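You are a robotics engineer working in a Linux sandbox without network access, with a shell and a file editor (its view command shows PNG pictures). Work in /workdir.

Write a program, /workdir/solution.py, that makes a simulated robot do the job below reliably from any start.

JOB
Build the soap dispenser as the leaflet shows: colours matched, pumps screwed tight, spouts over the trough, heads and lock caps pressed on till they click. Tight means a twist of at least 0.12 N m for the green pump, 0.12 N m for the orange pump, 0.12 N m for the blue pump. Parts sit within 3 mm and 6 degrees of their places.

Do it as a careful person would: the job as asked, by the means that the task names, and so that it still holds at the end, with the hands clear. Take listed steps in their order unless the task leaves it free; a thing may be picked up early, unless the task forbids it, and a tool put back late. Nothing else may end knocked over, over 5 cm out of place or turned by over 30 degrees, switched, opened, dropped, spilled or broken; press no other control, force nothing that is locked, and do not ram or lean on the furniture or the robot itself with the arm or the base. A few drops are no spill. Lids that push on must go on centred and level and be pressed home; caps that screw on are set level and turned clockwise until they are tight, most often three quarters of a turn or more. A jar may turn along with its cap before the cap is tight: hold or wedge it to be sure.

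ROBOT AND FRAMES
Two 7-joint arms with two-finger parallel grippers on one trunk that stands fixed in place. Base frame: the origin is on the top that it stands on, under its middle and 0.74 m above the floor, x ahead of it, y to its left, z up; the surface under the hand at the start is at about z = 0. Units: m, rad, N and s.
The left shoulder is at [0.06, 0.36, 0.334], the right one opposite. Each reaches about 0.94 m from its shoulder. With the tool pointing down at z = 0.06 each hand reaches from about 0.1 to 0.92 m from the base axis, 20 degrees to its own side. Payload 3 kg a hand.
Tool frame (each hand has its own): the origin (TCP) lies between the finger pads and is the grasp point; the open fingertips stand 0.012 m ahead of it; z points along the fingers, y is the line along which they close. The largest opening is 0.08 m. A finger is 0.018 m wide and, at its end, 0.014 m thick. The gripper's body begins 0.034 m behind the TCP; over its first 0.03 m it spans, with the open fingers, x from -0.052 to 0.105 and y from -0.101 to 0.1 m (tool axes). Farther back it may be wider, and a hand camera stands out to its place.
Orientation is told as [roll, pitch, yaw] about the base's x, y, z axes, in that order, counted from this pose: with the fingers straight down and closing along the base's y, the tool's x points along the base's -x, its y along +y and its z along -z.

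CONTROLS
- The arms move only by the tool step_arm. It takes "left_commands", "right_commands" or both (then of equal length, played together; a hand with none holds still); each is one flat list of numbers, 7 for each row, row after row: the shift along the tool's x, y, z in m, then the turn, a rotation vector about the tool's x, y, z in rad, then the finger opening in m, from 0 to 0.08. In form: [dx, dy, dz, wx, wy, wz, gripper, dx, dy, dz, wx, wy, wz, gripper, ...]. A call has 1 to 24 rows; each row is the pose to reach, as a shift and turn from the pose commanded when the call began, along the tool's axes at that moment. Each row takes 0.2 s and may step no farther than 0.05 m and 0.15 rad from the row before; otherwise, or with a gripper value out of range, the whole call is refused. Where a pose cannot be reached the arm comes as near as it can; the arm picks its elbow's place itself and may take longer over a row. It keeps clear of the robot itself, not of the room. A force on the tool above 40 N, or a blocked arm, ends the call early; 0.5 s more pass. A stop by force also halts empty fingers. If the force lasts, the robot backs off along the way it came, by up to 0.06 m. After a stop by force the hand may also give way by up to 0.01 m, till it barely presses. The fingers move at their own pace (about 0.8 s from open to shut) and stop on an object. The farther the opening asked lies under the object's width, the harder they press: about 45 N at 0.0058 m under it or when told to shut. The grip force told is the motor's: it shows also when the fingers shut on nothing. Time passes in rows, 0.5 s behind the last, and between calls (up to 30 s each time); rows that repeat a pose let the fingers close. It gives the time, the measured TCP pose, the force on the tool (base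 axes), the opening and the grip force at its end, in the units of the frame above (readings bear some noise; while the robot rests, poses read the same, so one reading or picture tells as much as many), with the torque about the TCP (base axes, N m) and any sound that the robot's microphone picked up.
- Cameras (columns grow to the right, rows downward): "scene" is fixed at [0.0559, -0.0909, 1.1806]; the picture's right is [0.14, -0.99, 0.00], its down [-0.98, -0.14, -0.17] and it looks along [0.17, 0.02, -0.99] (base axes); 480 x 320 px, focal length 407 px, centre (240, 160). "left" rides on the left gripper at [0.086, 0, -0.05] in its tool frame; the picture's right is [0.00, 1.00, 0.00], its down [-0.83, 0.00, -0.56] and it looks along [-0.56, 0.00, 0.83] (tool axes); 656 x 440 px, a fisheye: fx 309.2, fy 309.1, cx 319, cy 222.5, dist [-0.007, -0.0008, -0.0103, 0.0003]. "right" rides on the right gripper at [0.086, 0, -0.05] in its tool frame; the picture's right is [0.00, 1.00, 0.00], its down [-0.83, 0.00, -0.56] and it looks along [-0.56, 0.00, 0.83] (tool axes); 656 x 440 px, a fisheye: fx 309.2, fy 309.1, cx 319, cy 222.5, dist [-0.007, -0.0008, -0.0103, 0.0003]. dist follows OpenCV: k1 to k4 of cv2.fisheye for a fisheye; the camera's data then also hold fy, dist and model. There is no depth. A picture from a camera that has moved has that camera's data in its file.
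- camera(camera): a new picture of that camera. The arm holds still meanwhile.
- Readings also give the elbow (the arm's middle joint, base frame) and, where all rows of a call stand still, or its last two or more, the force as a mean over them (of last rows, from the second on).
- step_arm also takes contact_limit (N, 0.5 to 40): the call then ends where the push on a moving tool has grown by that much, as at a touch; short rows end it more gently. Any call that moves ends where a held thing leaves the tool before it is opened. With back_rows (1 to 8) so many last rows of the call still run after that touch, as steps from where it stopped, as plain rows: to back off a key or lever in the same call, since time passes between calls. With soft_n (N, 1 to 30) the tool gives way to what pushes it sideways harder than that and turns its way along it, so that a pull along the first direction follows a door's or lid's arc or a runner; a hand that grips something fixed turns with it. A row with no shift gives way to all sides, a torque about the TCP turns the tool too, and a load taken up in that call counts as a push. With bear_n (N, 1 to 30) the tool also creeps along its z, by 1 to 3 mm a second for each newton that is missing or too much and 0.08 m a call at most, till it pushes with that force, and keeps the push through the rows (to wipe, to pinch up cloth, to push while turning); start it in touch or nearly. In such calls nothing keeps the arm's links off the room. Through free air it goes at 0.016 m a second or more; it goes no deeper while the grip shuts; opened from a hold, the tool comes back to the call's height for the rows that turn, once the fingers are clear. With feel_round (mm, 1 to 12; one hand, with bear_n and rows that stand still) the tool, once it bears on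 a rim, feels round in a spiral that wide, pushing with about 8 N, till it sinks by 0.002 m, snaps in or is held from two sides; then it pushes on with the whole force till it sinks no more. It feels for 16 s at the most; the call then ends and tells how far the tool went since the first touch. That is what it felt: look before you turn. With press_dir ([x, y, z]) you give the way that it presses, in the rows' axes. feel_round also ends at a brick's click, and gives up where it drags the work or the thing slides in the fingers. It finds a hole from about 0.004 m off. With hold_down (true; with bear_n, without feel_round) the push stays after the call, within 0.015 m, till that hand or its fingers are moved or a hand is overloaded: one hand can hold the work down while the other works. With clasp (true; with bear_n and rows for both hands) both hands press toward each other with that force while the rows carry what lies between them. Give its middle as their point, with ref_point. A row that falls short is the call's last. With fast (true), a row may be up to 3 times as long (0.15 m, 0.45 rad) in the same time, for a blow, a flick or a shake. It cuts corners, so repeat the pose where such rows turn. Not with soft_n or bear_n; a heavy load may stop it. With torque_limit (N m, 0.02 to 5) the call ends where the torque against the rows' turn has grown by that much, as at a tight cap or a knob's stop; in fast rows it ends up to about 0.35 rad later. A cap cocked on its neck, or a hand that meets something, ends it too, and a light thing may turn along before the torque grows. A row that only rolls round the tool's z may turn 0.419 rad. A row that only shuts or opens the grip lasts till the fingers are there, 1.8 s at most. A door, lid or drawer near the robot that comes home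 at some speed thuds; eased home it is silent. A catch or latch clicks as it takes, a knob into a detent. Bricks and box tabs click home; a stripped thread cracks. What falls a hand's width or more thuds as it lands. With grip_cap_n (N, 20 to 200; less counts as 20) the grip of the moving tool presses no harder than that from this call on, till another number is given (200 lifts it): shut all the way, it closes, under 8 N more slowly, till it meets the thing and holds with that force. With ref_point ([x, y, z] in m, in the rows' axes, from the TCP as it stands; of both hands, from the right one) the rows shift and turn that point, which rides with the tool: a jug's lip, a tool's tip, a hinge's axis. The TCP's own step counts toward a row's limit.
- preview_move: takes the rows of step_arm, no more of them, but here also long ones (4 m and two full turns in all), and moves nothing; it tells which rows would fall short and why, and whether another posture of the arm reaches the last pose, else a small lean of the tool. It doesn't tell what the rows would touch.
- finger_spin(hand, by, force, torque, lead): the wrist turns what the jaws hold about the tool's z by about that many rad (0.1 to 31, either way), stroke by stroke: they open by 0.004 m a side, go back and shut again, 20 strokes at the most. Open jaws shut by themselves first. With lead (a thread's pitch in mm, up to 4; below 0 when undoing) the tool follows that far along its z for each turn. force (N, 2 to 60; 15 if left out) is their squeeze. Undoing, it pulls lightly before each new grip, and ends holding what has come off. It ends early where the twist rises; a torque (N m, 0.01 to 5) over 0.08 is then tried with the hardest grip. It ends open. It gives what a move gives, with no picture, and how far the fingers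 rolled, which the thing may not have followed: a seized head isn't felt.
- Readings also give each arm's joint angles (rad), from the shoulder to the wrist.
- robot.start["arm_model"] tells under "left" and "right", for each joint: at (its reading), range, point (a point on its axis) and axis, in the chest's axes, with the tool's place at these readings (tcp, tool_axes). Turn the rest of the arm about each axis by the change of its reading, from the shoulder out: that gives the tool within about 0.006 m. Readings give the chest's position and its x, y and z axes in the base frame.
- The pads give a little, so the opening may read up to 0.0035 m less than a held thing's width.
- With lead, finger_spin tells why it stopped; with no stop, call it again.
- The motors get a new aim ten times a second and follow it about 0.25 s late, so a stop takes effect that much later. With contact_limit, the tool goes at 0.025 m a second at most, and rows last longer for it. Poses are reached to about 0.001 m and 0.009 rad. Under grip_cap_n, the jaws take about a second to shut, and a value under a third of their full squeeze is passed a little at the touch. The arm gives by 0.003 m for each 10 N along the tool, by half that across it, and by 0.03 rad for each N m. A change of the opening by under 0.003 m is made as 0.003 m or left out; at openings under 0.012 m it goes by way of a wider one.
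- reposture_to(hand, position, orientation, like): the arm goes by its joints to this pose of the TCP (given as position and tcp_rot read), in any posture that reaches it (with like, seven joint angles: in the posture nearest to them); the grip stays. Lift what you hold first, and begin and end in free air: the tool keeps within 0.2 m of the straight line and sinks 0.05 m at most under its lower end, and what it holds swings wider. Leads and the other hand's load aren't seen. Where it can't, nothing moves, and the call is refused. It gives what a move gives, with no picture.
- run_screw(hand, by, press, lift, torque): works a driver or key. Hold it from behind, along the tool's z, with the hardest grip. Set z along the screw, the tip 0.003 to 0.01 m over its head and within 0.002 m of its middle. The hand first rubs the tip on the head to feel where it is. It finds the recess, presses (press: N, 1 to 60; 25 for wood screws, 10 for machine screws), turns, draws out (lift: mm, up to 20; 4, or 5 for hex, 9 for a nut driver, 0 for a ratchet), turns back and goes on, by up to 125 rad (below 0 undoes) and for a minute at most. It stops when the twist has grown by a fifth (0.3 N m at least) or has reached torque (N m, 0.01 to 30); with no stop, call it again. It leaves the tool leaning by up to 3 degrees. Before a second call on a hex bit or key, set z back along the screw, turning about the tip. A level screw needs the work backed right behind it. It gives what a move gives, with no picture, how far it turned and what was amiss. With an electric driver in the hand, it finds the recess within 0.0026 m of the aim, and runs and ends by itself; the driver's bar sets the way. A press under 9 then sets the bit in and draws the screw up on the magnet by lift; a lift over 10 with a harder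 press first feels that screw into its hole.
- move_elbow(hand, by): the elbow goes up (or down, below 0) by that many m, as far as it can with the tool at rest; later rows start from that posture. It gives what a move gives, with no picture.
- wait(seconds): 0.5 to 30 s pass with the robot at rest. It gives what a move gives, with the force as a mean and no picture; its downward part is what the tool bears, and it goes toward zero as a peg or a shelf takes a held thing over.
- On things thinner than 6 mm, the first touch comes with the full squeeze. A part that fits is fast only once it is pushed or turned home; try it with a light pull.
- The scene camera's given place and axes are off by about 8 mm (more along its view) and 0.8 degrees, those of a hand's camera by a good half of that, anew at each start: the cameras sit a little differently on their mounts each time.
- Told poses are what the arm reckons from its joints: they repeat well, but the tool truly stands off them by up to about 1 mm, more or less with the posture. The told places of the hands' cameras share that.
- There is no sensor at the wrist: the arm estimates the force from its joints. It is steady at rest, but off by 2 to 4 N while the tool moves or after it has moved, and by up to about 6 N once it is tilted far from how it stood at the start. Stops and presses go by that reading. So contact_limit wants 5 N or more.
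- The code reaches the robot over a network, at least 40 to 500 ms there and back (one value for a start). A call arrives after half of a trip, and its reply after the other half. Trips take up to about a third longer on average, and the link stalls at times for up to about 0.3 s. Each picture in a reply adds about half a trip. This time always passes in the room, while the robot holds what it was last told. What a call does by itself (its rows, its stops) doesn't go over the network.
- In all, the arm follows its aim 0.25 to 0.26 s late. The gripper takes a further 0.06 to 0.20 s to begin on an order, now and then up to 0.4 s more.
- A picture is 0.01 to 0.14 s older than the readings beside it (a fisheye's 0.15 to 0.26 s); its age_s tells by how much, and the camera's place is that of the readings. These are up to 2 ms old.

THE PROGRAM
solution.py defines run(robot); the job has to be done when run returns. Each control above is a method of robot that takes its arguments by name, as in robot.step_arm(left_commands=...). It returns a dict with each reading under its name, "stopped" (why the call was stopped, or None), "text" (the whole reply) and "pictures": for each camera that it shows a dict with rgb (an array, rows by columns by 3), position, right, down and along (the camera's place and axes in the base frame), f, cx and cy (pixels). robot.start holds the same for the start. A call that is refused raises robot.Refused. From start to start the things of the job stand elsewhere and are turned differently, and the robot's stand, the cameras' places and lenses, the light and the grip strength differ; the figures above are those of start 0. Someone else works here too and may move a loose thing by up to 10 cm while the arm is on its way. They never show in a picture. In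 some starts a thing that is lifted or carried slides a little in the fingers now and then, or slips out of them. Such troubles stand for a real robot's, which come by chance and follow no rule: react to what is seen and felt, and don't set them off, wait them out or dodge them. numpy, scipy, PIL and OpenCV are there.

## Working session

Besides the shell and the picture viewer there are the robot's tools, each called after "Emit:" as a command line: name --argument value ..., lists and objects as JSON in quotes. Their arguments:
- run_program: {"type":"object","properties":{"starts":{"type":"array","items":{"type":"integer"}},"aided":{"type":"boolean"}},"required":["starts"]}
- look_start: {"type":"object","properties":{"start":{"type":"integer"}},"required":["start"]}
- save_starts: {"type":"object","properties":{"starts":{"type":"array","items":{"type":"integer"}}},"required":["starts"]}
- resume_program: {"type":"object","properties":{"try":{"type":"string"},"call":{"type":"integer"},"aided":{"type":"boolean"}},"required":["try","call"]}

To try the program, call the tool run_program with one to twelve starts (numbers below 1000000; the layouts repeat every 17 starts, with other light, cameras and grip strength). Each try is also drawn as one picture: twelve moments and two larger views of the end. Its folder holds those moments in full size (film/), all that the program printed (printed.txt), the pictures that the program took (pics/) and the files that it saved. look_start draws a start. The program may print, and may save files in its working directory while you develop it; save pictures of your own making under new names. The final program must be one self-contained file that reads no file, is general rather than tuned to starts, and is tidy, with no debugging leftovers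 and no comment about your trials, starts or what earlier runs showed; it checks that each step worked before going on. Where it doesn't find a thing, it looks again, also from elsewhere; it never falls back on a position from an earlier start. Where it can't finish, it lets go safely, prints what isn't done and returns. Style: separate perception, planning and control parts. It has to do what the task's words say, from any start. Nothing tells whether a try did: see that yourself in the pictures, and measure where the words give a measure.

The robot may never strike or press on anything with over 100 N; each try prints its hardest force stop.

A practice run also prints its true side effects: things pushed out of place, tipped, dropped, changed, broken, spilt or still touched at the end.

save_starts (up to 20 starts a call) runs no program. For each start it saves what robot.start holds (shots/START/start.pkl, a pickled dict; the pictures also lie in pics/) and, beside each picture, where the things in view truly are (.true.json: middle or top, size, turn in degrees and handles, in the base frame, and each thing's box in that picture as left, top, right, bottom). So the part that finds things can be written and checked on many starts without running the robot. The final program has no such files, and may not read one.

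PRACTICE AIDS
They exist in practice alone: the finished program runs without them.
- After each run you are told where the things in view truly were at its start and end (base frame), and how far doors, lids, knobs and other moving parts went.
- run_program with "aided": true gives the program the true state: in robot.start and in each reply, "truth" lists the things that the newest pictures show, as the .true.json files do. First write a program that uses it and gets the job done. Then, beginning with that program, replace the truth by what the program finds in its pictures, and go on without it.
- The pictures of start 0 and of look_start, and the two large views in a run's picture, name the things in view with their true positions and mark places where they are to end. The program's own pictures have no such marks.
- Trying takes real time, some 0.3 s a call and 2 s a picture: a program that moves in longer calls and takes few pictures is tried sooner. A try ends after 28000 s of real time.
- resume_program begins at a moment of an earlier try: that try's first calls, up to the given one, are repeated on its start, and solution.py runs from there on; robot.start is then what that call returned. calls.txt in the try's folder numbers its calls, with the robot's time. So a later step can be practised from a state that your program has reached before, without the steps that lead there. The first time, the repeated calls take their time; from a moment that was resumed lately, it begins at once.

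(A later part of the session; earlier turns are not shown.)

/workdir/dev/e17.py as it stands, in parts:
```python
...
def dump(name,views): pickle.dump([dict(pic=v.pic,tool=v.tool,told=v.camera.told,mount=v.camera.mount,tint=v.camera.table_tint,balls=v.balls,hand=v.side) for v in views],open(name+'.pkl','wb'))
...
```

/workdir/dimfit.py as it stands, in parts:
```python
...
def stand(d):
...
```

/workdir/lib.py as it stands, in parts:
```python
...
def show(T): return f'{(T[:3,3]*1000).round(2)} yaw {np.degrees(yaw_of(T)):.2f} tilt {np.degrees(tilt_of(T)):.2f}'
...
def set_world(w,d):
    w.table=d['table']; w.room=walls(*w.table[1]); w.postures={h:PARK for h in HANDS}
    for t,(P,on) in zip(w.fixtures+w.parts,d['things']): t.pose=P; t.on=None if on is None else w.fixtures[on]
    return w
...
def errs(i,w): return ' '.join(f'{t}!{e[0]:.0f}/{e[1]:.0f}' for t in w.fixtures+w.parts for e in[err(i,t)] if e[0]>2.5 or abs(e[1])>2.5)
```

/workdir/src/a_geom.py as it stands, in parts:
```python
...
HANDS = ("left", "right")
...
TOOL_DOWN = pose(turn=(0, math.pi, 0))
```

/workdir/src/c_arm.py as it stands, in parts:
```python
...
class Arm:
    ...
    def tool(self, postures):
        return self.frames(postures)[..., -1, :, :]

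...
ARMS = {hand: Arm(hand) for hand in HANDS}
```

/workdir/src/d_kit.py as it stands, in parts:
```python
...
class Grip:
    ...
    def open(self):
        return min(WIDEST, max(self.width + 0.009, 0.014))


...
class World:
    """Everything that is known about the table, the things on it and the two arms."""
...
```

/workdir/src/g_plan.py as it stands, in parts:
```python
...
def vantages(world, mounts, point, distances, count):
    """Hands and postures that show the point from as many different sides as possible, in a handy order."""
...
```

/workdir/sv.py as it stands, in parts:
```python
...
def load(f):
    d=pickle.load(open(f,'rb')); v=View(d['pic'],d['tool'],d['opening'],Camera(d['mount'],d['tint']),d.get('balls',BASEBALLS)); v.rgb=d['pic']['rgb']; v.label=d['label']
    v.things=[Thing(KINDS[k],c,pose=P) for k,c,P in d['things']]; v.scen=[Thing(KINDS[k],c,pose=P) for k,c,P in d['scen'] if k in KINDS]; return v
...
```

Emit:
run_program --starts '[6,26,27,28,29,30,31,32,33]'

```text
start 6: the program ran to its end; ended at 199 s after 123 calls; force stops 0; side effects: none; picture: runs/022_start6/film.png
truly, at the start (base frame, m): dispenser stand middle [0.324, 0.302, 0.054], turned -96.0 degrees; green square bottle middle [0.262, 0.508, 0.051], turned -171.0 degrees; green name plate middle [0.233, 0.627, 0.022], turned -93.0 degrees; orange square bottle middle [0.377, 0.571, 0.051], turned 98.0 degrees; orange name plate middle [0.236, 0.697, 0.022], turned -93.0 degrees; blue square bottle middle [0.445, 0.621, 0.051], turned -174.0 degrees; blue name plate middle [0.239, 0.766, 0.022], turned -93.0 degrees; lock bar middle [0.477, 0.299, 0.015], turned -93.0 degrees; drip trough middle [0.315, 0.659, 0.009], turned -88.0 degrees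; green pump middle [0.385, -0.038, 0.076], turned -83.0 degrees; green pump head middle [0.563, 0.035, 0.01], turned -71.0 degrees; orange pump middle [0.369, 0.101, 0.076], turned -83.0 degrees; blue pump middle [0.377, 0.032, 0.076], turned -83.0 degrees; blue pump head middle [0.256, -0.104, 0.01], turned -76.0 degrees; lock cap middle [0.436, 0.491, 0.01], turned -122.0 degrees; lock cap middle [0.116, 0.469, 0.01], turned 32.0 degrees
truly, at the end (base frame, m): dispenser stand middle [0.324, 0.302, 0.054], turned -96.0 degrees; green square bottle middle [0.262, 0.508, 0.051], turned -171.0 degrees; green name plate middle [0.233, 0.627, 0.022], turned -93.0 degrees; orange square bottle middle [0.377, 0.571, 0.051], turned 98.0 degrees; orange name plate middle [0.236, 0.697, 0.022], turned -93.0 degrees; blue square bottle middle [0.445, 0.621, 0.051], turned -174.0 degrees; blue name plate middle [0.239, 0.766, 0.022], turned -93.0 degrees; lock bar middle [0.477, 0.299, 0.015], turned -93.0 degrees; drip trough middle [0.315, 0.659, 0.009], turned -88.0 degrees; green pump middle [0.385, -0.038, 0.076], turned -83.0 degrees; green pump head middle [0.563, 0.035, 0.01], turned -71.0 degrees; orange pump middle [0.369, 0.101, 0.076], turned -83.0 degrees; orange pump head middle [0.13, 0.064, 0.01], turned 45.0 degrees; blue pump middle [0.377, 0.032, 0.076], turned -83.0 degrees; blue pump head middle [0.256, -0.104, 0.01], turned -76.0 degrees; lock cap middle [0.436, 0.491, 0.01], turned -122.0 degrees
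cal 8 0.81 [ 2.   1.5 -3.7] [-0.1  0.   0.3]
cal 8 0.82 [ 1.7 -5.5  0.6] [ 0.1 -0.5 -0.4]
locate 12 doubt []

start 26: the program ran to its end; ended at 199 s after 120 calls; force stops 0; side effects: none; picture: runs/022_start26/film.png
truly, at the start (base frame, m): dispenser stand middle [0.327, 0.226, 0.054], turned -93.0 degrees; green square bottle middle [0.559, 0.633, 0.051], turned 45.0 degrees; green name plate middle [0.206, 0.404, 0.022], turned -84.0 degrees; orange square bottle middle [0.175, 0.225, 0.051], turned 139.0 degrees; orange name plate middle [0.199, 0.474, 0.022], turned -84.0 degrees; blue square bottle middle [0.443, 0.627, 0.051], turned 27.0 degrees; blue name plate middle [0.192, 0.543, 0.022], turned -84.0 degrees; lock bar middle [0.455, 0.248, 0.015], turned -86.0 degrees; drip trough middle [0.324, 0.587, 0.009], turned 103.0 degrees; green pump middle [0.373, -0.169, 0.076], turned -85.0 degrees; green pump head middle [0.196, -0.093, 0.01], turned 134.0 degrees; orange pump middle [0.361, -0.029, 0.076], turned -85.0 degrees; orange pump head middle [0.455, 0.006, 0.01], turned -28.0 degrees; blue pump middle [0.367, -0.099, 0.076], turned -85.0 degrees; blue pump head middle [0.151, 0.099, 0.01], turned -49.0 degrees; lock cap middle [0.168, 0.61, 0.01], turned 133.0 degrees
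truly, at the end (base frame, m): dispenser stand middle [0.327, 0.226, 0.054], turned -93.0 degrees; green square bottle middle [0.559, 0.633, 0.051], turned 45.0 degrees; green name plate middle [0.206, 0.404, 0.022], turned -84.0 degrees; orange square bottle middle [0.175, 0.225, 0.051], turned 139.0 degrees; orange name plate middle [0.199, 0.474, 0.022], turned -84.0 degrees; blue square bottle middle [0.443, 0.627, 0.051], turned 27.0 degrees; blue name plate middle [0.192, 0.543, 0.022], turned -84.0 degrees; lock bar middle [0.455, 0.248, 0.015], turned -86.0 degrees; drip trough middle [0.324, 0.587, 0.009], turned 103.0 degrees; green pump middle [0.373, -0.169, 0.076], turned -85.0 degrees; green pump head middle [0.196, -0.093, 0.01], turned 134.0 degrees; orange pump middle [0.361, -0.029, 0.076], turned -85.0 degrees; orange pump head middle [0.455, 0.006, 0.01], turned -28.0 degrees; blue pump middle [0.367, -0.099, 0.076], turned -85.0 degrees; blue pump head middle [0.151, 0.099, 0.01], turned -49.0 degrees; lock cap middle [0.168, 0.61, 0.01], turned 133.0 degrees
a view is left out: the left arm refuses its path: it found no way there; nothing moved
cal 7 0.84 [-2.6 -1.   1.3] [0.4 0.  0.1]
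cal 8 0.76 [ 1.  -0.6 -1.2] [-0.2  0.3  0.2]
locate 11 doubt []

start 27: the program ran to its end; ended at 193 s after 119 calls; force stops 0; side effects: none; picture: runs/022_start27/film.png
truly, at the start (base frame, m): dispenser stand middle [0.318, -0.13, 0.054], turned -93.0 degrees; green square bottle middle [0.399, 0.172, 0.051], turned -15.0 degrees; green name plate middle [0.191, 0.104, 0.022], turned -57.0 degrees; orange square bottle middle [0.42, 0.087, 0.051], turned 73.0 degrees; orange name plate middle [0.152, 0.163, 0.022], turned -57.0 degrees; blue square bottle middle [0.158, -0.057, 0.051], turned -91.0 degrees; blue name plate middle [0.114, 0.221, 0.022], turned -57.0 degrees; lock bar middle [0.461, -0.153, 0.015], turned -98.0 degrees; drip trough middle [0.299, 0.139, 0.009], turned -64.0 degrees; green pump middle [0.35, -0.568, 0.076], turned -96.0 degrees; green pump head middle [0.191, -0.393, 0.01], turned -51.0 degrees; orange pump middle [0.364, -0.429, 0.076], turned -96.0 degrees; orange pump head middle [0.175, -0.249, 0.01], turned -87.0 degrees; blue pump middle [0.357, -0.499, 0.076], turned -96.0 degrees; blue pump head middle [0.354, -0.332, 0.01], turned -31.0 degrees; lock cap middle [0.242, -0.32, 0.01], turned -107.0 degrees
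truly, at the end (base frame, m): dispenser stand middle [0.318, -0.13, 0.054], turned -93.0 degrees; green square bottle middle [0.399, 0.172, 0.051], turned -15.0 degrees; green name plate middle [0.191, 0.104, 0.022], turned -57.0 degrees; orange square bottle middle [0.42, 0.087, 0.051], turned 73.0 degrees; orange name plate middle [0.152, 0.163, 0.022], turned -57.0 degrees; blue square bottle middle [0.158, -0.057, 0.051], turned -91.0 degrees; blue name plate middle [0.114, 0.221, 0.022], turned -57.0 degrees; lock bar middle [0.461, -0.153, 0.015], turned -98.0 degrees; drip trough middle [0.299, 0.139, 0.009], turned -64.0 degrees; green pump middle [0.35, -0.568, 0.076], turned -96.0 degrees; green pump head middle [0.191, -0.393, 0.01], turned -51.0 degrees; orange pump middle [0.364, -0.429, 0.076], turned -96.0 degrees; orange pump head middle [0.175, -0.249, 0.01], turned -87.0 degrees; blue pump middle [0.357, -0.499, 0.076], turned -96.0 degrees; blue pump head middle [0.354, -0.332, 0.01], turned -31.0 degrees; lock cap middle [0.242, -0.32, 0.01], turned -107.0 degrees
a view is left out: the left arm refuses its path: it found no way there; nothing moved
cal 7 0.81 [ 1.8 -3.1 -3.4] [ 0.2 -0.2 -0. ]
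cal 8 0.8 [2.1 1.6 7.9] [ 0.  -0.5  0.2]
locate 12 doubt []

start 28: the program ran to its end; ended at 243 s after 140 calls; force stops 0; side effects: none; picture: runs/022_start28/film.png
truly, at the start (base frame, m): dispenser stand middle [0.335, -0.043, 0.054], turned -90.0 degrees; green square bottle middle [0.438, 0.453, 0.051], turned -146.0 degrees; orange square bottle middle [0.341, 0.188, 0.051], turned -162.0 degrees; blue square bottle middle [0.424, 0.139, 0.051], turned -164.0 degrees; lock bar middle [0.459, -0.055, 0.015], turned -87.0 degrees; drip trough middle [0.127, 0.101, 0.009], turned 90.0 degrees; green pump middle [0.379, -0.442, 0.076], turned -113.0 degrees; green pump head middle [0.124, -0.164, 0.01], turned -82.0 degrees; orange pump middle [0.432, -0.313, 0.076], turned -113.0 degrees; orange pump head middle [0.233, -0.364, 0.008], turned -137.0 degrees; blue pump middle [0.406, -0.378, 0.076], turned -113.0 degrees; blue pump head middle [0.195, -0.26, 0.01], turned 10.0 degrees; lock cap middle [0.195, -0.037, 0.01], turned -126.0 degrees; lock cap middle [0.226, -0.098, 0.01], turned -135.0 degrees; pump rest middle [0.406, -0.378, 0.045], turned -113.0 degrees; dispenser leaflet middle [0.615, -0.17, 0.133], turned -89.0 degrees
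truly, at the end (base frame, m): dispenser stand middle [0.335, -0.043, 0.054], turned -90.0 degrees; green square bottle middle [0.438, 0.453, 0.051], turned -146.0 degrees; green name plate middle [0.205, 0.188, 0.022], turned -100.0 degrees; orange square bottle middle [0.341, 0.188, 0.051], turned -162.0 degrees; orange name plate middle [0.217, 0.257, 0.022], turned -100.0 degrees; blue square bottle middle [0.424, 0.139, 0.051], turned -164.0 degrees; blue name plate middle [0.229, 0.326, 0.022], turned -100.0 degrees; lock bar middle [0.459, -0.055, 0.015], turned -87.0 degrees; drip trough middle [0.127, 0.101, 0.009], turned 90.0 degrees; green pump middle [0.379, -0.442, 0.076], turned -113.0 degrees; green pump head middle [0.124, -0.164, 0.01], turned -82.0 degrees; orange pump middle [0.432, -0.313, 0.076], turned -113.0 degrees; orange pump head middle [0.233, -0.364, 0.008], turned -137.0 degrees; blue pump middle [0.406, -0.378, 0.076], turned -113.0 degrees; blue pump head middle [0.195, -0.26, 0.01], turned 10.0 degrees; lock cap middle [0.195, -0.037, 0.01], turned -126.0 degrees
cal 8 0.82 [  0.6  -1.5 -11.4] [0.3 0.2 0.2]
cal 8 0.84 [-0.8  0.8 -4.1] [-0.1 -0.6  0.4]
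locate 11 doubt ['orange pump head']
locate 13 doubt ['orange pump head']
locate 15 doubt []

start 29: the program ran to its end; ended at 244 s after 119 calls; force stops 0; side effects: none; picture: runs/022_start29/film.png
truly, at the start (base frame, m): dispenser stand middle [0.28, -0.239, 0.054], turned -85.0 degrees; green square bottle middle [0.254, -0.053, 0.051], turned 15.0 degrees; green name plate middle [0.083, -0.098, 0.022], turned -99.0 degrees; orange square bottle middle [0.395, 0.16, 0.051], turned -103.0 degrees; orange name plate middle [0.093, -0.029, 0.022], turned -99.0 degrees; blue square bottle middle [0.302, 0.187, 0.051], turned -36.0 degrees; blue name plate middle [0.104, 0.04, 0.022], turned -99.0 degrees; lock bar middle [0.424, -0.221, 0.015], turned -95.0 degrees; drip trough middle [0.486, 0.036, 0.009], turned -101.0 degrees; green pump middle [0.369, -0.576, 0.076], turned -94.0 degrees; green pump head middle [0.128, -0.19, 0.01], turned 173.0 degrees; orange pump middle [0.378, -0.436, 0.076], turned -94.0 degrees; orange pump head middle [0.476, -0.511, 0.01], turned 141.0 degrees; blue pump middle [0.374, -0.506, 0.076], turned -94.0 degrees; blue pump head middle [0.361, -0.707, 0.01], turned -172.0 degrees; lock cap middle [0.461, -0.381, 0.01], turned -127.0 degrees
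truly, at the end (base frame, m): dispenser stand middle [0.28, -0.239, 0.054], turned -85.0 degrees; green square bottle middle [0.254, -0.053, 0.051], turned 15.0 degrees; green name plate middle [0.083, -0.098, 0.022], turned -99.0 degrees; orange square bottle middle [0.395, 0.16, 0.051], turned -103.0 degrees; orange name plate middle [0.093, -0.029, 0.022], turned -99.0 degrees; blue square bottle middle [0.302, 0.187, 0.051], turned -36.0 degrees; blue name plate middle [0.104, 0.04, 0.022], turned -99.0 degrees; lock bar middle [0.424, -0.221, 0.015], turned -95.0 degrees; drip trough middle [0.486, 0.036, 0.009], turned -101.0 degrees; green pump middle [0.369, -0.576, 0.076], turned -94.0 degrees; green pump head middle [0.128, -0.19, 0.01], turned 173.0 degrees; orange pump middle [0.378, -0.436, 0.076], turned -94.0 degrees; orange pump head middle [0.476, -0.511, 0.01], turned 141.0 degrees; blue pump middle [0.374, -0.506, 0.076], turned -94.0 degrees; blue pump head middle [0.361, -0.707, 0.01], turned -172.0 degrees; lock cap middle [0.461, -0.381, 0.01], turned -127.0 degrees
cal 8 0.77 [3.2 0.2 1.4] [-0.3 -0.1 -0.2]
cal 8 0.78 [-1.7 -0.2 -2.2] [-0.3 -0.4  0.2]
locate 12 doubt []

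start 30: the program ran to its end; ended at 215 s after 122 calls; force stops 0; side effects: none; picture: runs/022_start30/film.png
truly, at the start (base frame, m): dispenser stand middle [0.294, 0.168, 0.054], turned -88.0 degrees; green square bottle middle [0.447, 0.514, 0.051], turned 83.0 degrees; green name plate middle [0.218, 0.394, 0.022], turned -92.0 degrees; orange square bottle middle [0.382, 0.438, 0.051], turned 113.0 degrees; orange name plate middle [0.221, 0.464, 0.022], turned -92.0 degrees; blue square bottle middle [0.108, 0.54, 0.051], turned -24.0 degrees; blue name plate middle [0.223, 0.534, 0.022], turned -92.0 degrees; lock bar middle [0.456, 0.213, 0.015], turned -96.0 degrees; drip trough middle [0.334, 0.648, 0.009], turned 88.0 degrees; green pump middle [0.359, -0.242, 0.076], turned -87.0 degrees; green pump head middle [0.481, -0.156, 0.01], turned 10.0 degrees; orange pump middle [0.351, -0.102, 0.076], turned -87.0 degrees; blue pump middle [0.355, -0.172, 0.076], turned -87.0 degrees; blue pump head middle [0.167, -0.014, 0.01], turned 135.0 degrees; lock cap middle [0.185, 0.208, 0.01], turned -41.0 degrees; lock cap middle [0.068, 0.061, 0.01], turned 171.0 degrees
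truly, at the end (base frame, m): dispenser stand middle [0.294, 0.168, 0.054], turned -88.0 degrees; green square bottle middle [0.447, 0.514, 0.051], turned 83.0 degrees; green name plate middle [0.218, 0.394, 0.022], turned -92.0 degrees; orange square bottle middle [0.382, 0.438, 0.051], turned 113.0 degrees; orange name plate middle [0.221, 0.464, 0.022], turned -92.0 degrees; blue square bottle middle [0.108, 0.54, 0.051], turned -24.0 degrees; blue name plate middle [0.223, 0.534, 0.022], turned -92.0 degrees; lock bar middle [0.456, 0.213, 0.015], turned -96.0 degrees; drip trough middle [0.334, 0.648, 0.009], turned 88.0 degrees; green pump middle [0.359, -0.242, 0.076], turned -87.0 degrees; green pump head middle [0.481, -0.156, 0.01], turned 10.0 degrees; orange pump middle [0.351, -0.102, 0.076], turned -87.0 degrees; orange pump head middle [0.323, -0.323, 0.01], turned 78.0 degrees; blue pump middle [0.355, -0.172, 0.076], turned -87.0 degrees; blue pump head middle [0.167, -0.014, 0.01], turned 135.0 degrees; lock cap middle [0.185, 0.208, 0.01], turned -41.0 degrees
cal 8 0.79 [ 4.1 -2.4 -1.7] [-0.3  0.  -0.3]
cal 8 0.82 [-0.9 -0.8  9. ] [ 0.3 -0.2  0.2]
locate 12 doubt []

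start 31: the program ran to its end; ended at 199 s after 119 calls; force stops 0; side effects: none; picture: runs/022_start31/film.png
truly, at the start (base frame, m): dispenser stand middle [0.309, 0.141, 0.054], turned -93.0 degrees; green square bottle middle [0.441, 0.487, 0.051], turned -52.0 degrees; green name plate middle [0.209, 0.395, 0.022], turned -96.0 degrees; orange square bottle middle [0.145, 0.208, 0.051], turned 110.0 degrees; orange name plate middle [0.216, 0.465, 0.022], turned -96.0 degrees; blue square bottle middle [0.514, 0.568, 0.051], turned -119.0 degrees; blue name plate middle [0.223, 0.534, 0.022], turned -96.0 degrees; lock bar middle [0.435, 0.157, 0.015], turned -94.0 degrees; drip trough middle [0.391, 0.35, 0.009], turned -5.0 degrees; green pump middle [0.395, -0.213, 0.076], turned -90.0 degrees; green pump head middle [0.489, -0.184, 0.01], turned -179.0 degrees; orange pump middle [0.394, -0.073, 0.076], turned -90.0 degrees; orange pump head middle [0.2, -0.068, 0.01], turned -78.0 degrees; blue pump middle [0.394, -0.143, 0.076], turned -90.0 degrees; blue pump head middle [0.178, 0.103, 0.01], turned 138.0 degrees; lock cap middle [0.323, -0.12, 0.01], turned 110.0 degrees
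truly, at the end (base frame, m): dispenser stand middle [0.309, 0.141, 0.054], turned -93.0 degrees; green square bottle middle [0.441, 0.487, 0.051], turned -52.0 degrees; green name plate middle [0.209, 0.395, 0.022], turned -96.0 degrees; orange square bottle middle [0.145, 0.208, 0.051], turned 110.0 degrees; orange name plate middle [0.216, 0.465, 0.022], turned -96.0 degrees; blue square bottle middle [0.514, 0.568, 0.051], turned -119.0 degrees; blue name plate middle [0.223, 0.534, 0.022], turned -96.0 degrees; lock bar middle [0.435, 0.157, 0.015], turned -94.0 degrees; drip trough middle [0.391, 0.35, 0.009], turned -5.0 degrees; green pump middle [0.395, -0.213, 0.076], turned -90.0 degrees; green pump head middle [0.489, -0.184, 0.01], turned -179.0 degrees; orange pump middle [0.394, -0.073, 0.076], turned -90.0 degrees; orange pump head middle [0.2, -0.068, 0.01], turned -78.0 degrees; blue pump middle [0.394, -0.143, 0.076], turned -90.0 degrees; blue pump head middle [0.178, 0.103, 0.01], turned 138.0 degrees; lock cap middle [0.323, -0.12, 0.01], turned 110.0 degrees
cal 8 0.82 [  1.7  -2.7 -11.6] [-0.  -0.  -0.2]
cal 8 0.86 [0.8 0.4 2.3] [ 0.1  0.2 -0.7]
locate 12 doubt []

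start 32: the program ran to its end; ended at 197 s after 123 calls; force stops 0; side effects: none; picture: runs/022_start32/film.png
truly, at the start (base frame, m): dispenser stand middle [0.305, -0.179, 0.054], turned -101.0 degrees; green name plate middle [0.233, 0.09, 0.022], turned -91.0 degrees; orange square bottle middle [0.463, 0.204, 0.051], turned -127.0 degrees; orange name plate middle [0.235, 0.16, 0.022], turned -91.0 degrees; blue square bottle middle [0.413, 0.286, 0.051], turned -70.0 degrees; blue name plate middle [0.236, 0.23, 0.022], turned -91.0 degrees; lock bar middle [0.467, -0.083, 0.015], turned -89.0 degrees; drip trough middle [0.312, 0.134, 0.009], turned 99.0 degrees; green pump middle [0.356, -0.555, 0.076], turned -94.0 degrees; green pump head middle [0.12, -0.497, 0.01], turned 19.0 degrees; orange pump middle [0.365, -0.415, 0.076], turned -94.0 degrees; orange pump head middle [0.493, -0.312, 0.01], turned -134.0 degrees; blue pump middle [0.36, -0.485, 0.076], turned -94.0 degrees; blue pump head middle [0.099, -0.117, 0.01], turned -46.0 degrees; lock cap middle [0.225, -0.006, 0.01], turned -63.0 degrees; lock cap middle [0.111, -0.012, 0.01], turned -137.0 degrees
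truly, at the end (base frame, m): dispenser stand middle [0.305, -0.179, 0.054], turned -101.0 degrees; green square bottle middle [0.12, 0.196, 0.051], turned 162.0 degrees; green name plate middle [0.233, 0.09, 0.022], turned -91.0 degrees; orange square bottle middle [0.463, 0.204, 0.051], turned -127.0 degrees; orange name plate middle [0.235, 0.16, 0.022], turned -91.0 degrees; blue square bottle middle [0.413, 0.286, 0.051], turned -70.0 degrees; blue name plate middle [0.236, 0.23, 0.022], turned -91.0 degrees; lock bar middle [0.467, -0.083, 0.015], turned -89.0 degrees; drip trough middle [0.312, 0.134, 0.009], turned 99.0 degrees; green pump middle [0.356, -0.555, 0.076], turned -94.0 degrees; green pump head middle [0.12, -0.497, 0.01], turned 19.0 degrees; orange pump middle [0.365, -0.415, 0.076], turned -94.0 degrees; orange pump head middle [0.493, -0.312, 0.01], turned -134.0 degrees; blue pump middle [0.36, -0.485, 0.076], turned -94.0 degrees; blue pump head middle [0.099, -0.117, 0.01], turned -46.0 degrees; lock cap middle [0.225, -0.006, 0.01], turned -63.0 degrees
a view is left out: the left arm refuses its path: it found no way there; nothing moved
cal 7 0.84 [ 1.2 -0.6 -2.3] [-0.4 -0.5 -0.4]
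cal 8 0.86 [-0.8  4.2 -6.5] [0.3 0.2 0. ]
locate 12 doubt []

start 33: the program ran to its end; ended at 228 s after 126 calls; force stops 0; side effects: none; picture: runs/022_start33/film.png
truly, at the start (base frame, m): dispenser stand middle [0.33, 0.25, 0.054], turned -95.0 degrees; green square bottle middle [0.295, 0.683, 0.051], turned 65.0 degrees; green name plate middle [0.096, 0.497, 0.022], turned -122.0 degrees; orange square bottle middle [0.403, 0.635, 0.051], turned 99.0 degrees; orange name plate middle [0.134, 0.556, 0.022], turned -122.0 degrees; blue square bottle middle [0.576, 0.564, 0.051], turned -42.0 degrees; blue name plate middle [0.171, 0.615, 0.022], turned -122.0 degrees; lock bar middle [0.457, 0.247, 0.015], turned -93.0 degrees; drip trough middle [0.41, 0.494, 0.009], turned -59.0 degrees; green pump middle [0.349, -0.083, 0.076], turned -94.0 degrees; green pump head middle [0.49, -0.009, 0.01], turned -157.0 degrees; orange pump middle [0.359, 0.056, 0.076], turned -94.0 degrees; orange pump head middle [0.157, 0.122, 0.01], turned -25.0 degrees; blue pump middle [0.354, -0.013, 0.076], turned -94.0 degrees; blue pump head middle [0.173, 0.262, 0.01], turned -160.0 degrees; lock cap middle [0.113, 0.218, 0.01], turned 2.0 degrees
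truly, at the end (base frame, m): dispenser stand middle [0.33, 0.25, 0.054], turned -95.0 degrees; green square bottle middle [0.295, 0.683, 0.051], turned 65.0 degrees; green name plate middle [0.096, 0.497, 0.022], turned -122.0 degrees; orange square bottle middle [0.403, 0.635, 0.051], turned 99.0 degrees; orange name plate middle [0.134, 0.556, 0.022], turned -122.0 degrees; blue square bottle middle [0.576, 0.564, 0.051], turned -42.0 degrees; blue name plate middle [0.171, 0.615, 0.022], turned -122.0 degrees; lock bar middle [0.457, 0.247, 0.015], turned -93.0 degrees; drip trough middle [0.41, 0.494, 0.009], turned -59.0 degrees; green pump middle [0.349, -0.083, 0.076], turned -94.0 degrees; green pump head middle [0.49, -0.009, 0.01], turned -157.0 degrees; orange pump middle [0.359, 0.056, 0.076], turned -94.0 degrees; orange pump head middle [0.157, 0.122, 0.01], turned -25.0 degrees; blue pump middle [0.354, -0.013, 0.076], turned -94.0 degrees; blue pump head middle [0.173, 0.262, 0.01], turned -160.0 degrees; lock cap middle [0.113, 0.218, 0.01], turned 2.0 degrees
a view is left out: the left arm refuses its path: it found no way there; nothing moved
cal 7 0.86 [-2.8  0.2  4.7] [-0.  -0.2 -0.4]
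cal 8 0.79 [ 4.3  5.6 -8.7] [-0.4  0.   0.2]
locate 11 doubt ['blue bottle']
locate 13 doubt []
```

```bash
cd /workdir && cat > t19.py <<'E'
from lib import *
for r in (6,26,27,28,29,30,31,32,33):
    f=sorted(glob.glob(f'runs/022_start{r}/locate*.pkl'))[-1]; d=pickle.load(open(f,'rb')); w=set_world(World(),d['after']); print(r,errs(r,w)); pickle.dump(d['after'],open(f'found{r%17}.pkl','wb'))
for r in (26,27,32,33):
    d=pickle.load(open(f'runs/022_start{r}/locate1.pkl','rb')); w=set_world(World(),d['before']); P=w.stand.pose; w.stand.pose=None
    M=[v['mount'] for v in d['views'] if v['hand']=='left'][0]
    print(r); 
    for h,q in vantages(w,{'left':M},P[:3,3]*(1,1,0)+(0,0,0.02),(0.27,0.35),8): print('   ',q.round(2),show(ARMS[h].tool(q)@TOOL_DOWN))
    print('  taken',[np.round(json.load(open(f))['position'],2).tolist() for json in[__import__('json')] for f in sorted(glob.glob(f'runs/022_start{r}/pics/*left.json'))[3:10]])
    if r==27: break
s=pickle.load(open('shots/0/start.pkl','rb'))['arm_model']
for h in HANDS: print([j['range'] for j in s[h]['joints']] if 'joints' in s[h] else s[h])
E
python3 t19.py
```

```text
6 lock cap!423/0 lock cap!128/0
26 lock cap!312/0
27 green bottle!1/3 lock cap!146/0
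28 lock cap!69/0 orange pump head!10/-4
29 lock cap!296/0
30 lock cap!595/0
31 orange bottle!1/-5 lock cap!451/0
32 green name plate!3/-0 orange name plate!3/-0 blue name plate!3/-0 blue bottle!1/3
33 lock cap!153/0
26
    [-0.11 -0.36 -0.32 -2.83 -0.18  2.48 -2.62] [389.75 221.94 196.1 ] yaw 180.00 tilt 0.00
    [-0.4  -0.34 -0.15 -2.83 -0.08  2.49 -2.04] [369.12 177.33 196.1 ] yaw 135.00 tilt 0.00
    [-1.76 -1.49  1.27 -2.93  1.26  1.58 -1.56] [278.37 181.01 196.1 ] yaw 45.00 tilt 0.00
    [-0.14 -0.5  -0.6  -2.9  -0.43  2.43 -1.13] [322.98 160.38 196.1 ] yaw 90.00 tilt 0.00
    [-0.13 -0.26  0.03 -2.72 -0.49  2.    0.22] [356.6  259.24 201.57] yaw 45.00 tilt 34.38
    [-0.69 -0.08  0.38 -2.49 -0.16  1.84  0.55] [372.05 227.14 201.57] yaw -0.00 tilt 34.38
    [-0.42 -0.05 -0.15 -2.46  0.12  1.82  0.94] [360.28 193.52 201.57] yaw -45.00 tilt 34.38
    [-0.96 -0.59  0.79 -2.9   0.6   2.36  2.43] [372.79 268.08 196.1 ] yaw -135.00 tilt 0.00
  taken [[0.48, 0.23, 0.24], [0.22, 0.12, 0.24], [0.33, 0.07, 0.24], [0.33, 0.23, 0.29], [0.33, 0.23, 0.29], [0.33, 0.22, 0.29], [0.44, 0.33, 0.24]]
27
    [-2.52  0.26  1.21 -2.65 -0.6   3.28 -2.33] [283.72 -95.78 197.38] yaw 135.00 tilt 34.38
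    [-1.34  0.35  0.22 -1.98 -0.1   2.32 -1.85] [ 317.4  -190.9   193.11] yaw 90.00 tilt 0.00
    [-1.17  0.14 -0.02 -2.29  0.    2.42 -0.41] [ 255.49 -130.56  193.11] yaw -0.00 tilt 0.00
    [-0.73  0.47 -0.17 -1.78 -0.39  1.82  0.07] [ 363.91 -130.56  197.38] yaw -0.00 tilt 34.38
    [-1.02  0.07 -0.01 -2.39  0.    2.45  1.32] [315.83 -68.66 193.11] yaw -90.00 tilt 0.00
    [-1.29  0.29 -0.05 -1.83  0.52  1.75  1.61] [ 282.42 -163.31  277.38] yaw -135.00 tilt 34.38
    [-0.86  0.16 -0.12 -2.25  0.03  2.42  2.14] [359.28 -86.   193.11] yaw -135.00 tilt 0.00
    [ 0.01  0.54 -1.07 -2.05  0.61  2.23  2.53] [ 377.73 -128.99  193.11] yaw 180.00 tilt 0.00
  taken [[0.32, -0.12, 0.29], [0.16, -0.12, 0.24], [0.32, -0.12, 0.29], [0.32, 0.03, 0.24], [0.31, -0.12, 0.37], [0.42, -0.02, 0.24], [0.47, -0.12, 0.24]]
{'at': [0.30578, 0.38572, 0.07156, 1.66574, -0.02967, 1.09135, 0.38589], 'range': [[-2.86234, 2.86234], [-1.72788, 1.72788], [-2.86234, 2.86234], [0.10472, 3.03687], [-2.86234, 2.86234], [-0.57596, 3.12414], [-3.64774, 2.07694]], 'point': [[0.06, 0.36, 0.0], [0.06, 0.36, 0.0], [0.1734, 0.3242, 0.2928], [0.2443, 0.2956, 0.2618], [0.5961, 0.1553, 0.1578], [0.5961, 0.1553, 0.1578], [0.6776, 0.1221, 0.0508]], 'axis': [[0.0, 0.0, -1.0], [0.301, 0.9536, 0.0], [-0.3588, 0.1133, -0.9265], [0.3635, 0.9312, -0.0269], [-0.8218, 0.3341, 0.4614], [0.3763, 0.9265, -0.0005], [0.0004, 0.0004, 1.0]], 'slides': [False, False, False, False, False, False, False], 'tcp': [0.6776, 0.1221, -0.0492], 'tool_axes': [[-1.0, 0.0, 0.0004], [0.0, 1.0, -0.0004], [-0.0004, -0.0004, -1.0]]}
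{'at': [-0.23143, -0.47072, 0.02199, 2.56947, 0.01117, 1.04214, -0.21729], 'range': [[-2.86234, 2.86234], [-1.72788, 1.72788], [-2.86234, 2.86234], [0.10472, 3.03687], [-2.86234, 2.86234], [-0.57596, 3.12414], [-3.64774, 2.07694]], 'point': [[0.06, -0.36, 0.0], [0.06, -0.36, 0.0], [-0.0795, -0.3271, 0.2817], [-0.0075, -0.3422, 0.3191], [0.3571, -0.4219, 0.1969], [0.3571, -0.4219, 0.1969], [0.4431, -0.441, 0.0899]], 'axis': [[0.0, 0.0, 1.0], [0.2294, 0.9733, 0.0], [-0.4414, 0.104, 0.8913], [0.2103, 0.9776, -0.01], [0.8434, -0.1866, -0.5039], [0.2158, 0.9764, -0.0003], [0.0005, -0.0004, -1.0]], 'slides': [False, False, False, False, False, False, False], 'tcp': [0.4432, -0.441, -0.0101], 'tool_axes': [[-1.0, 0.0001, -0.0005], [0.0001, 1.0, -0.0004], [0.0005, -0.0004, -1.0]]}
```

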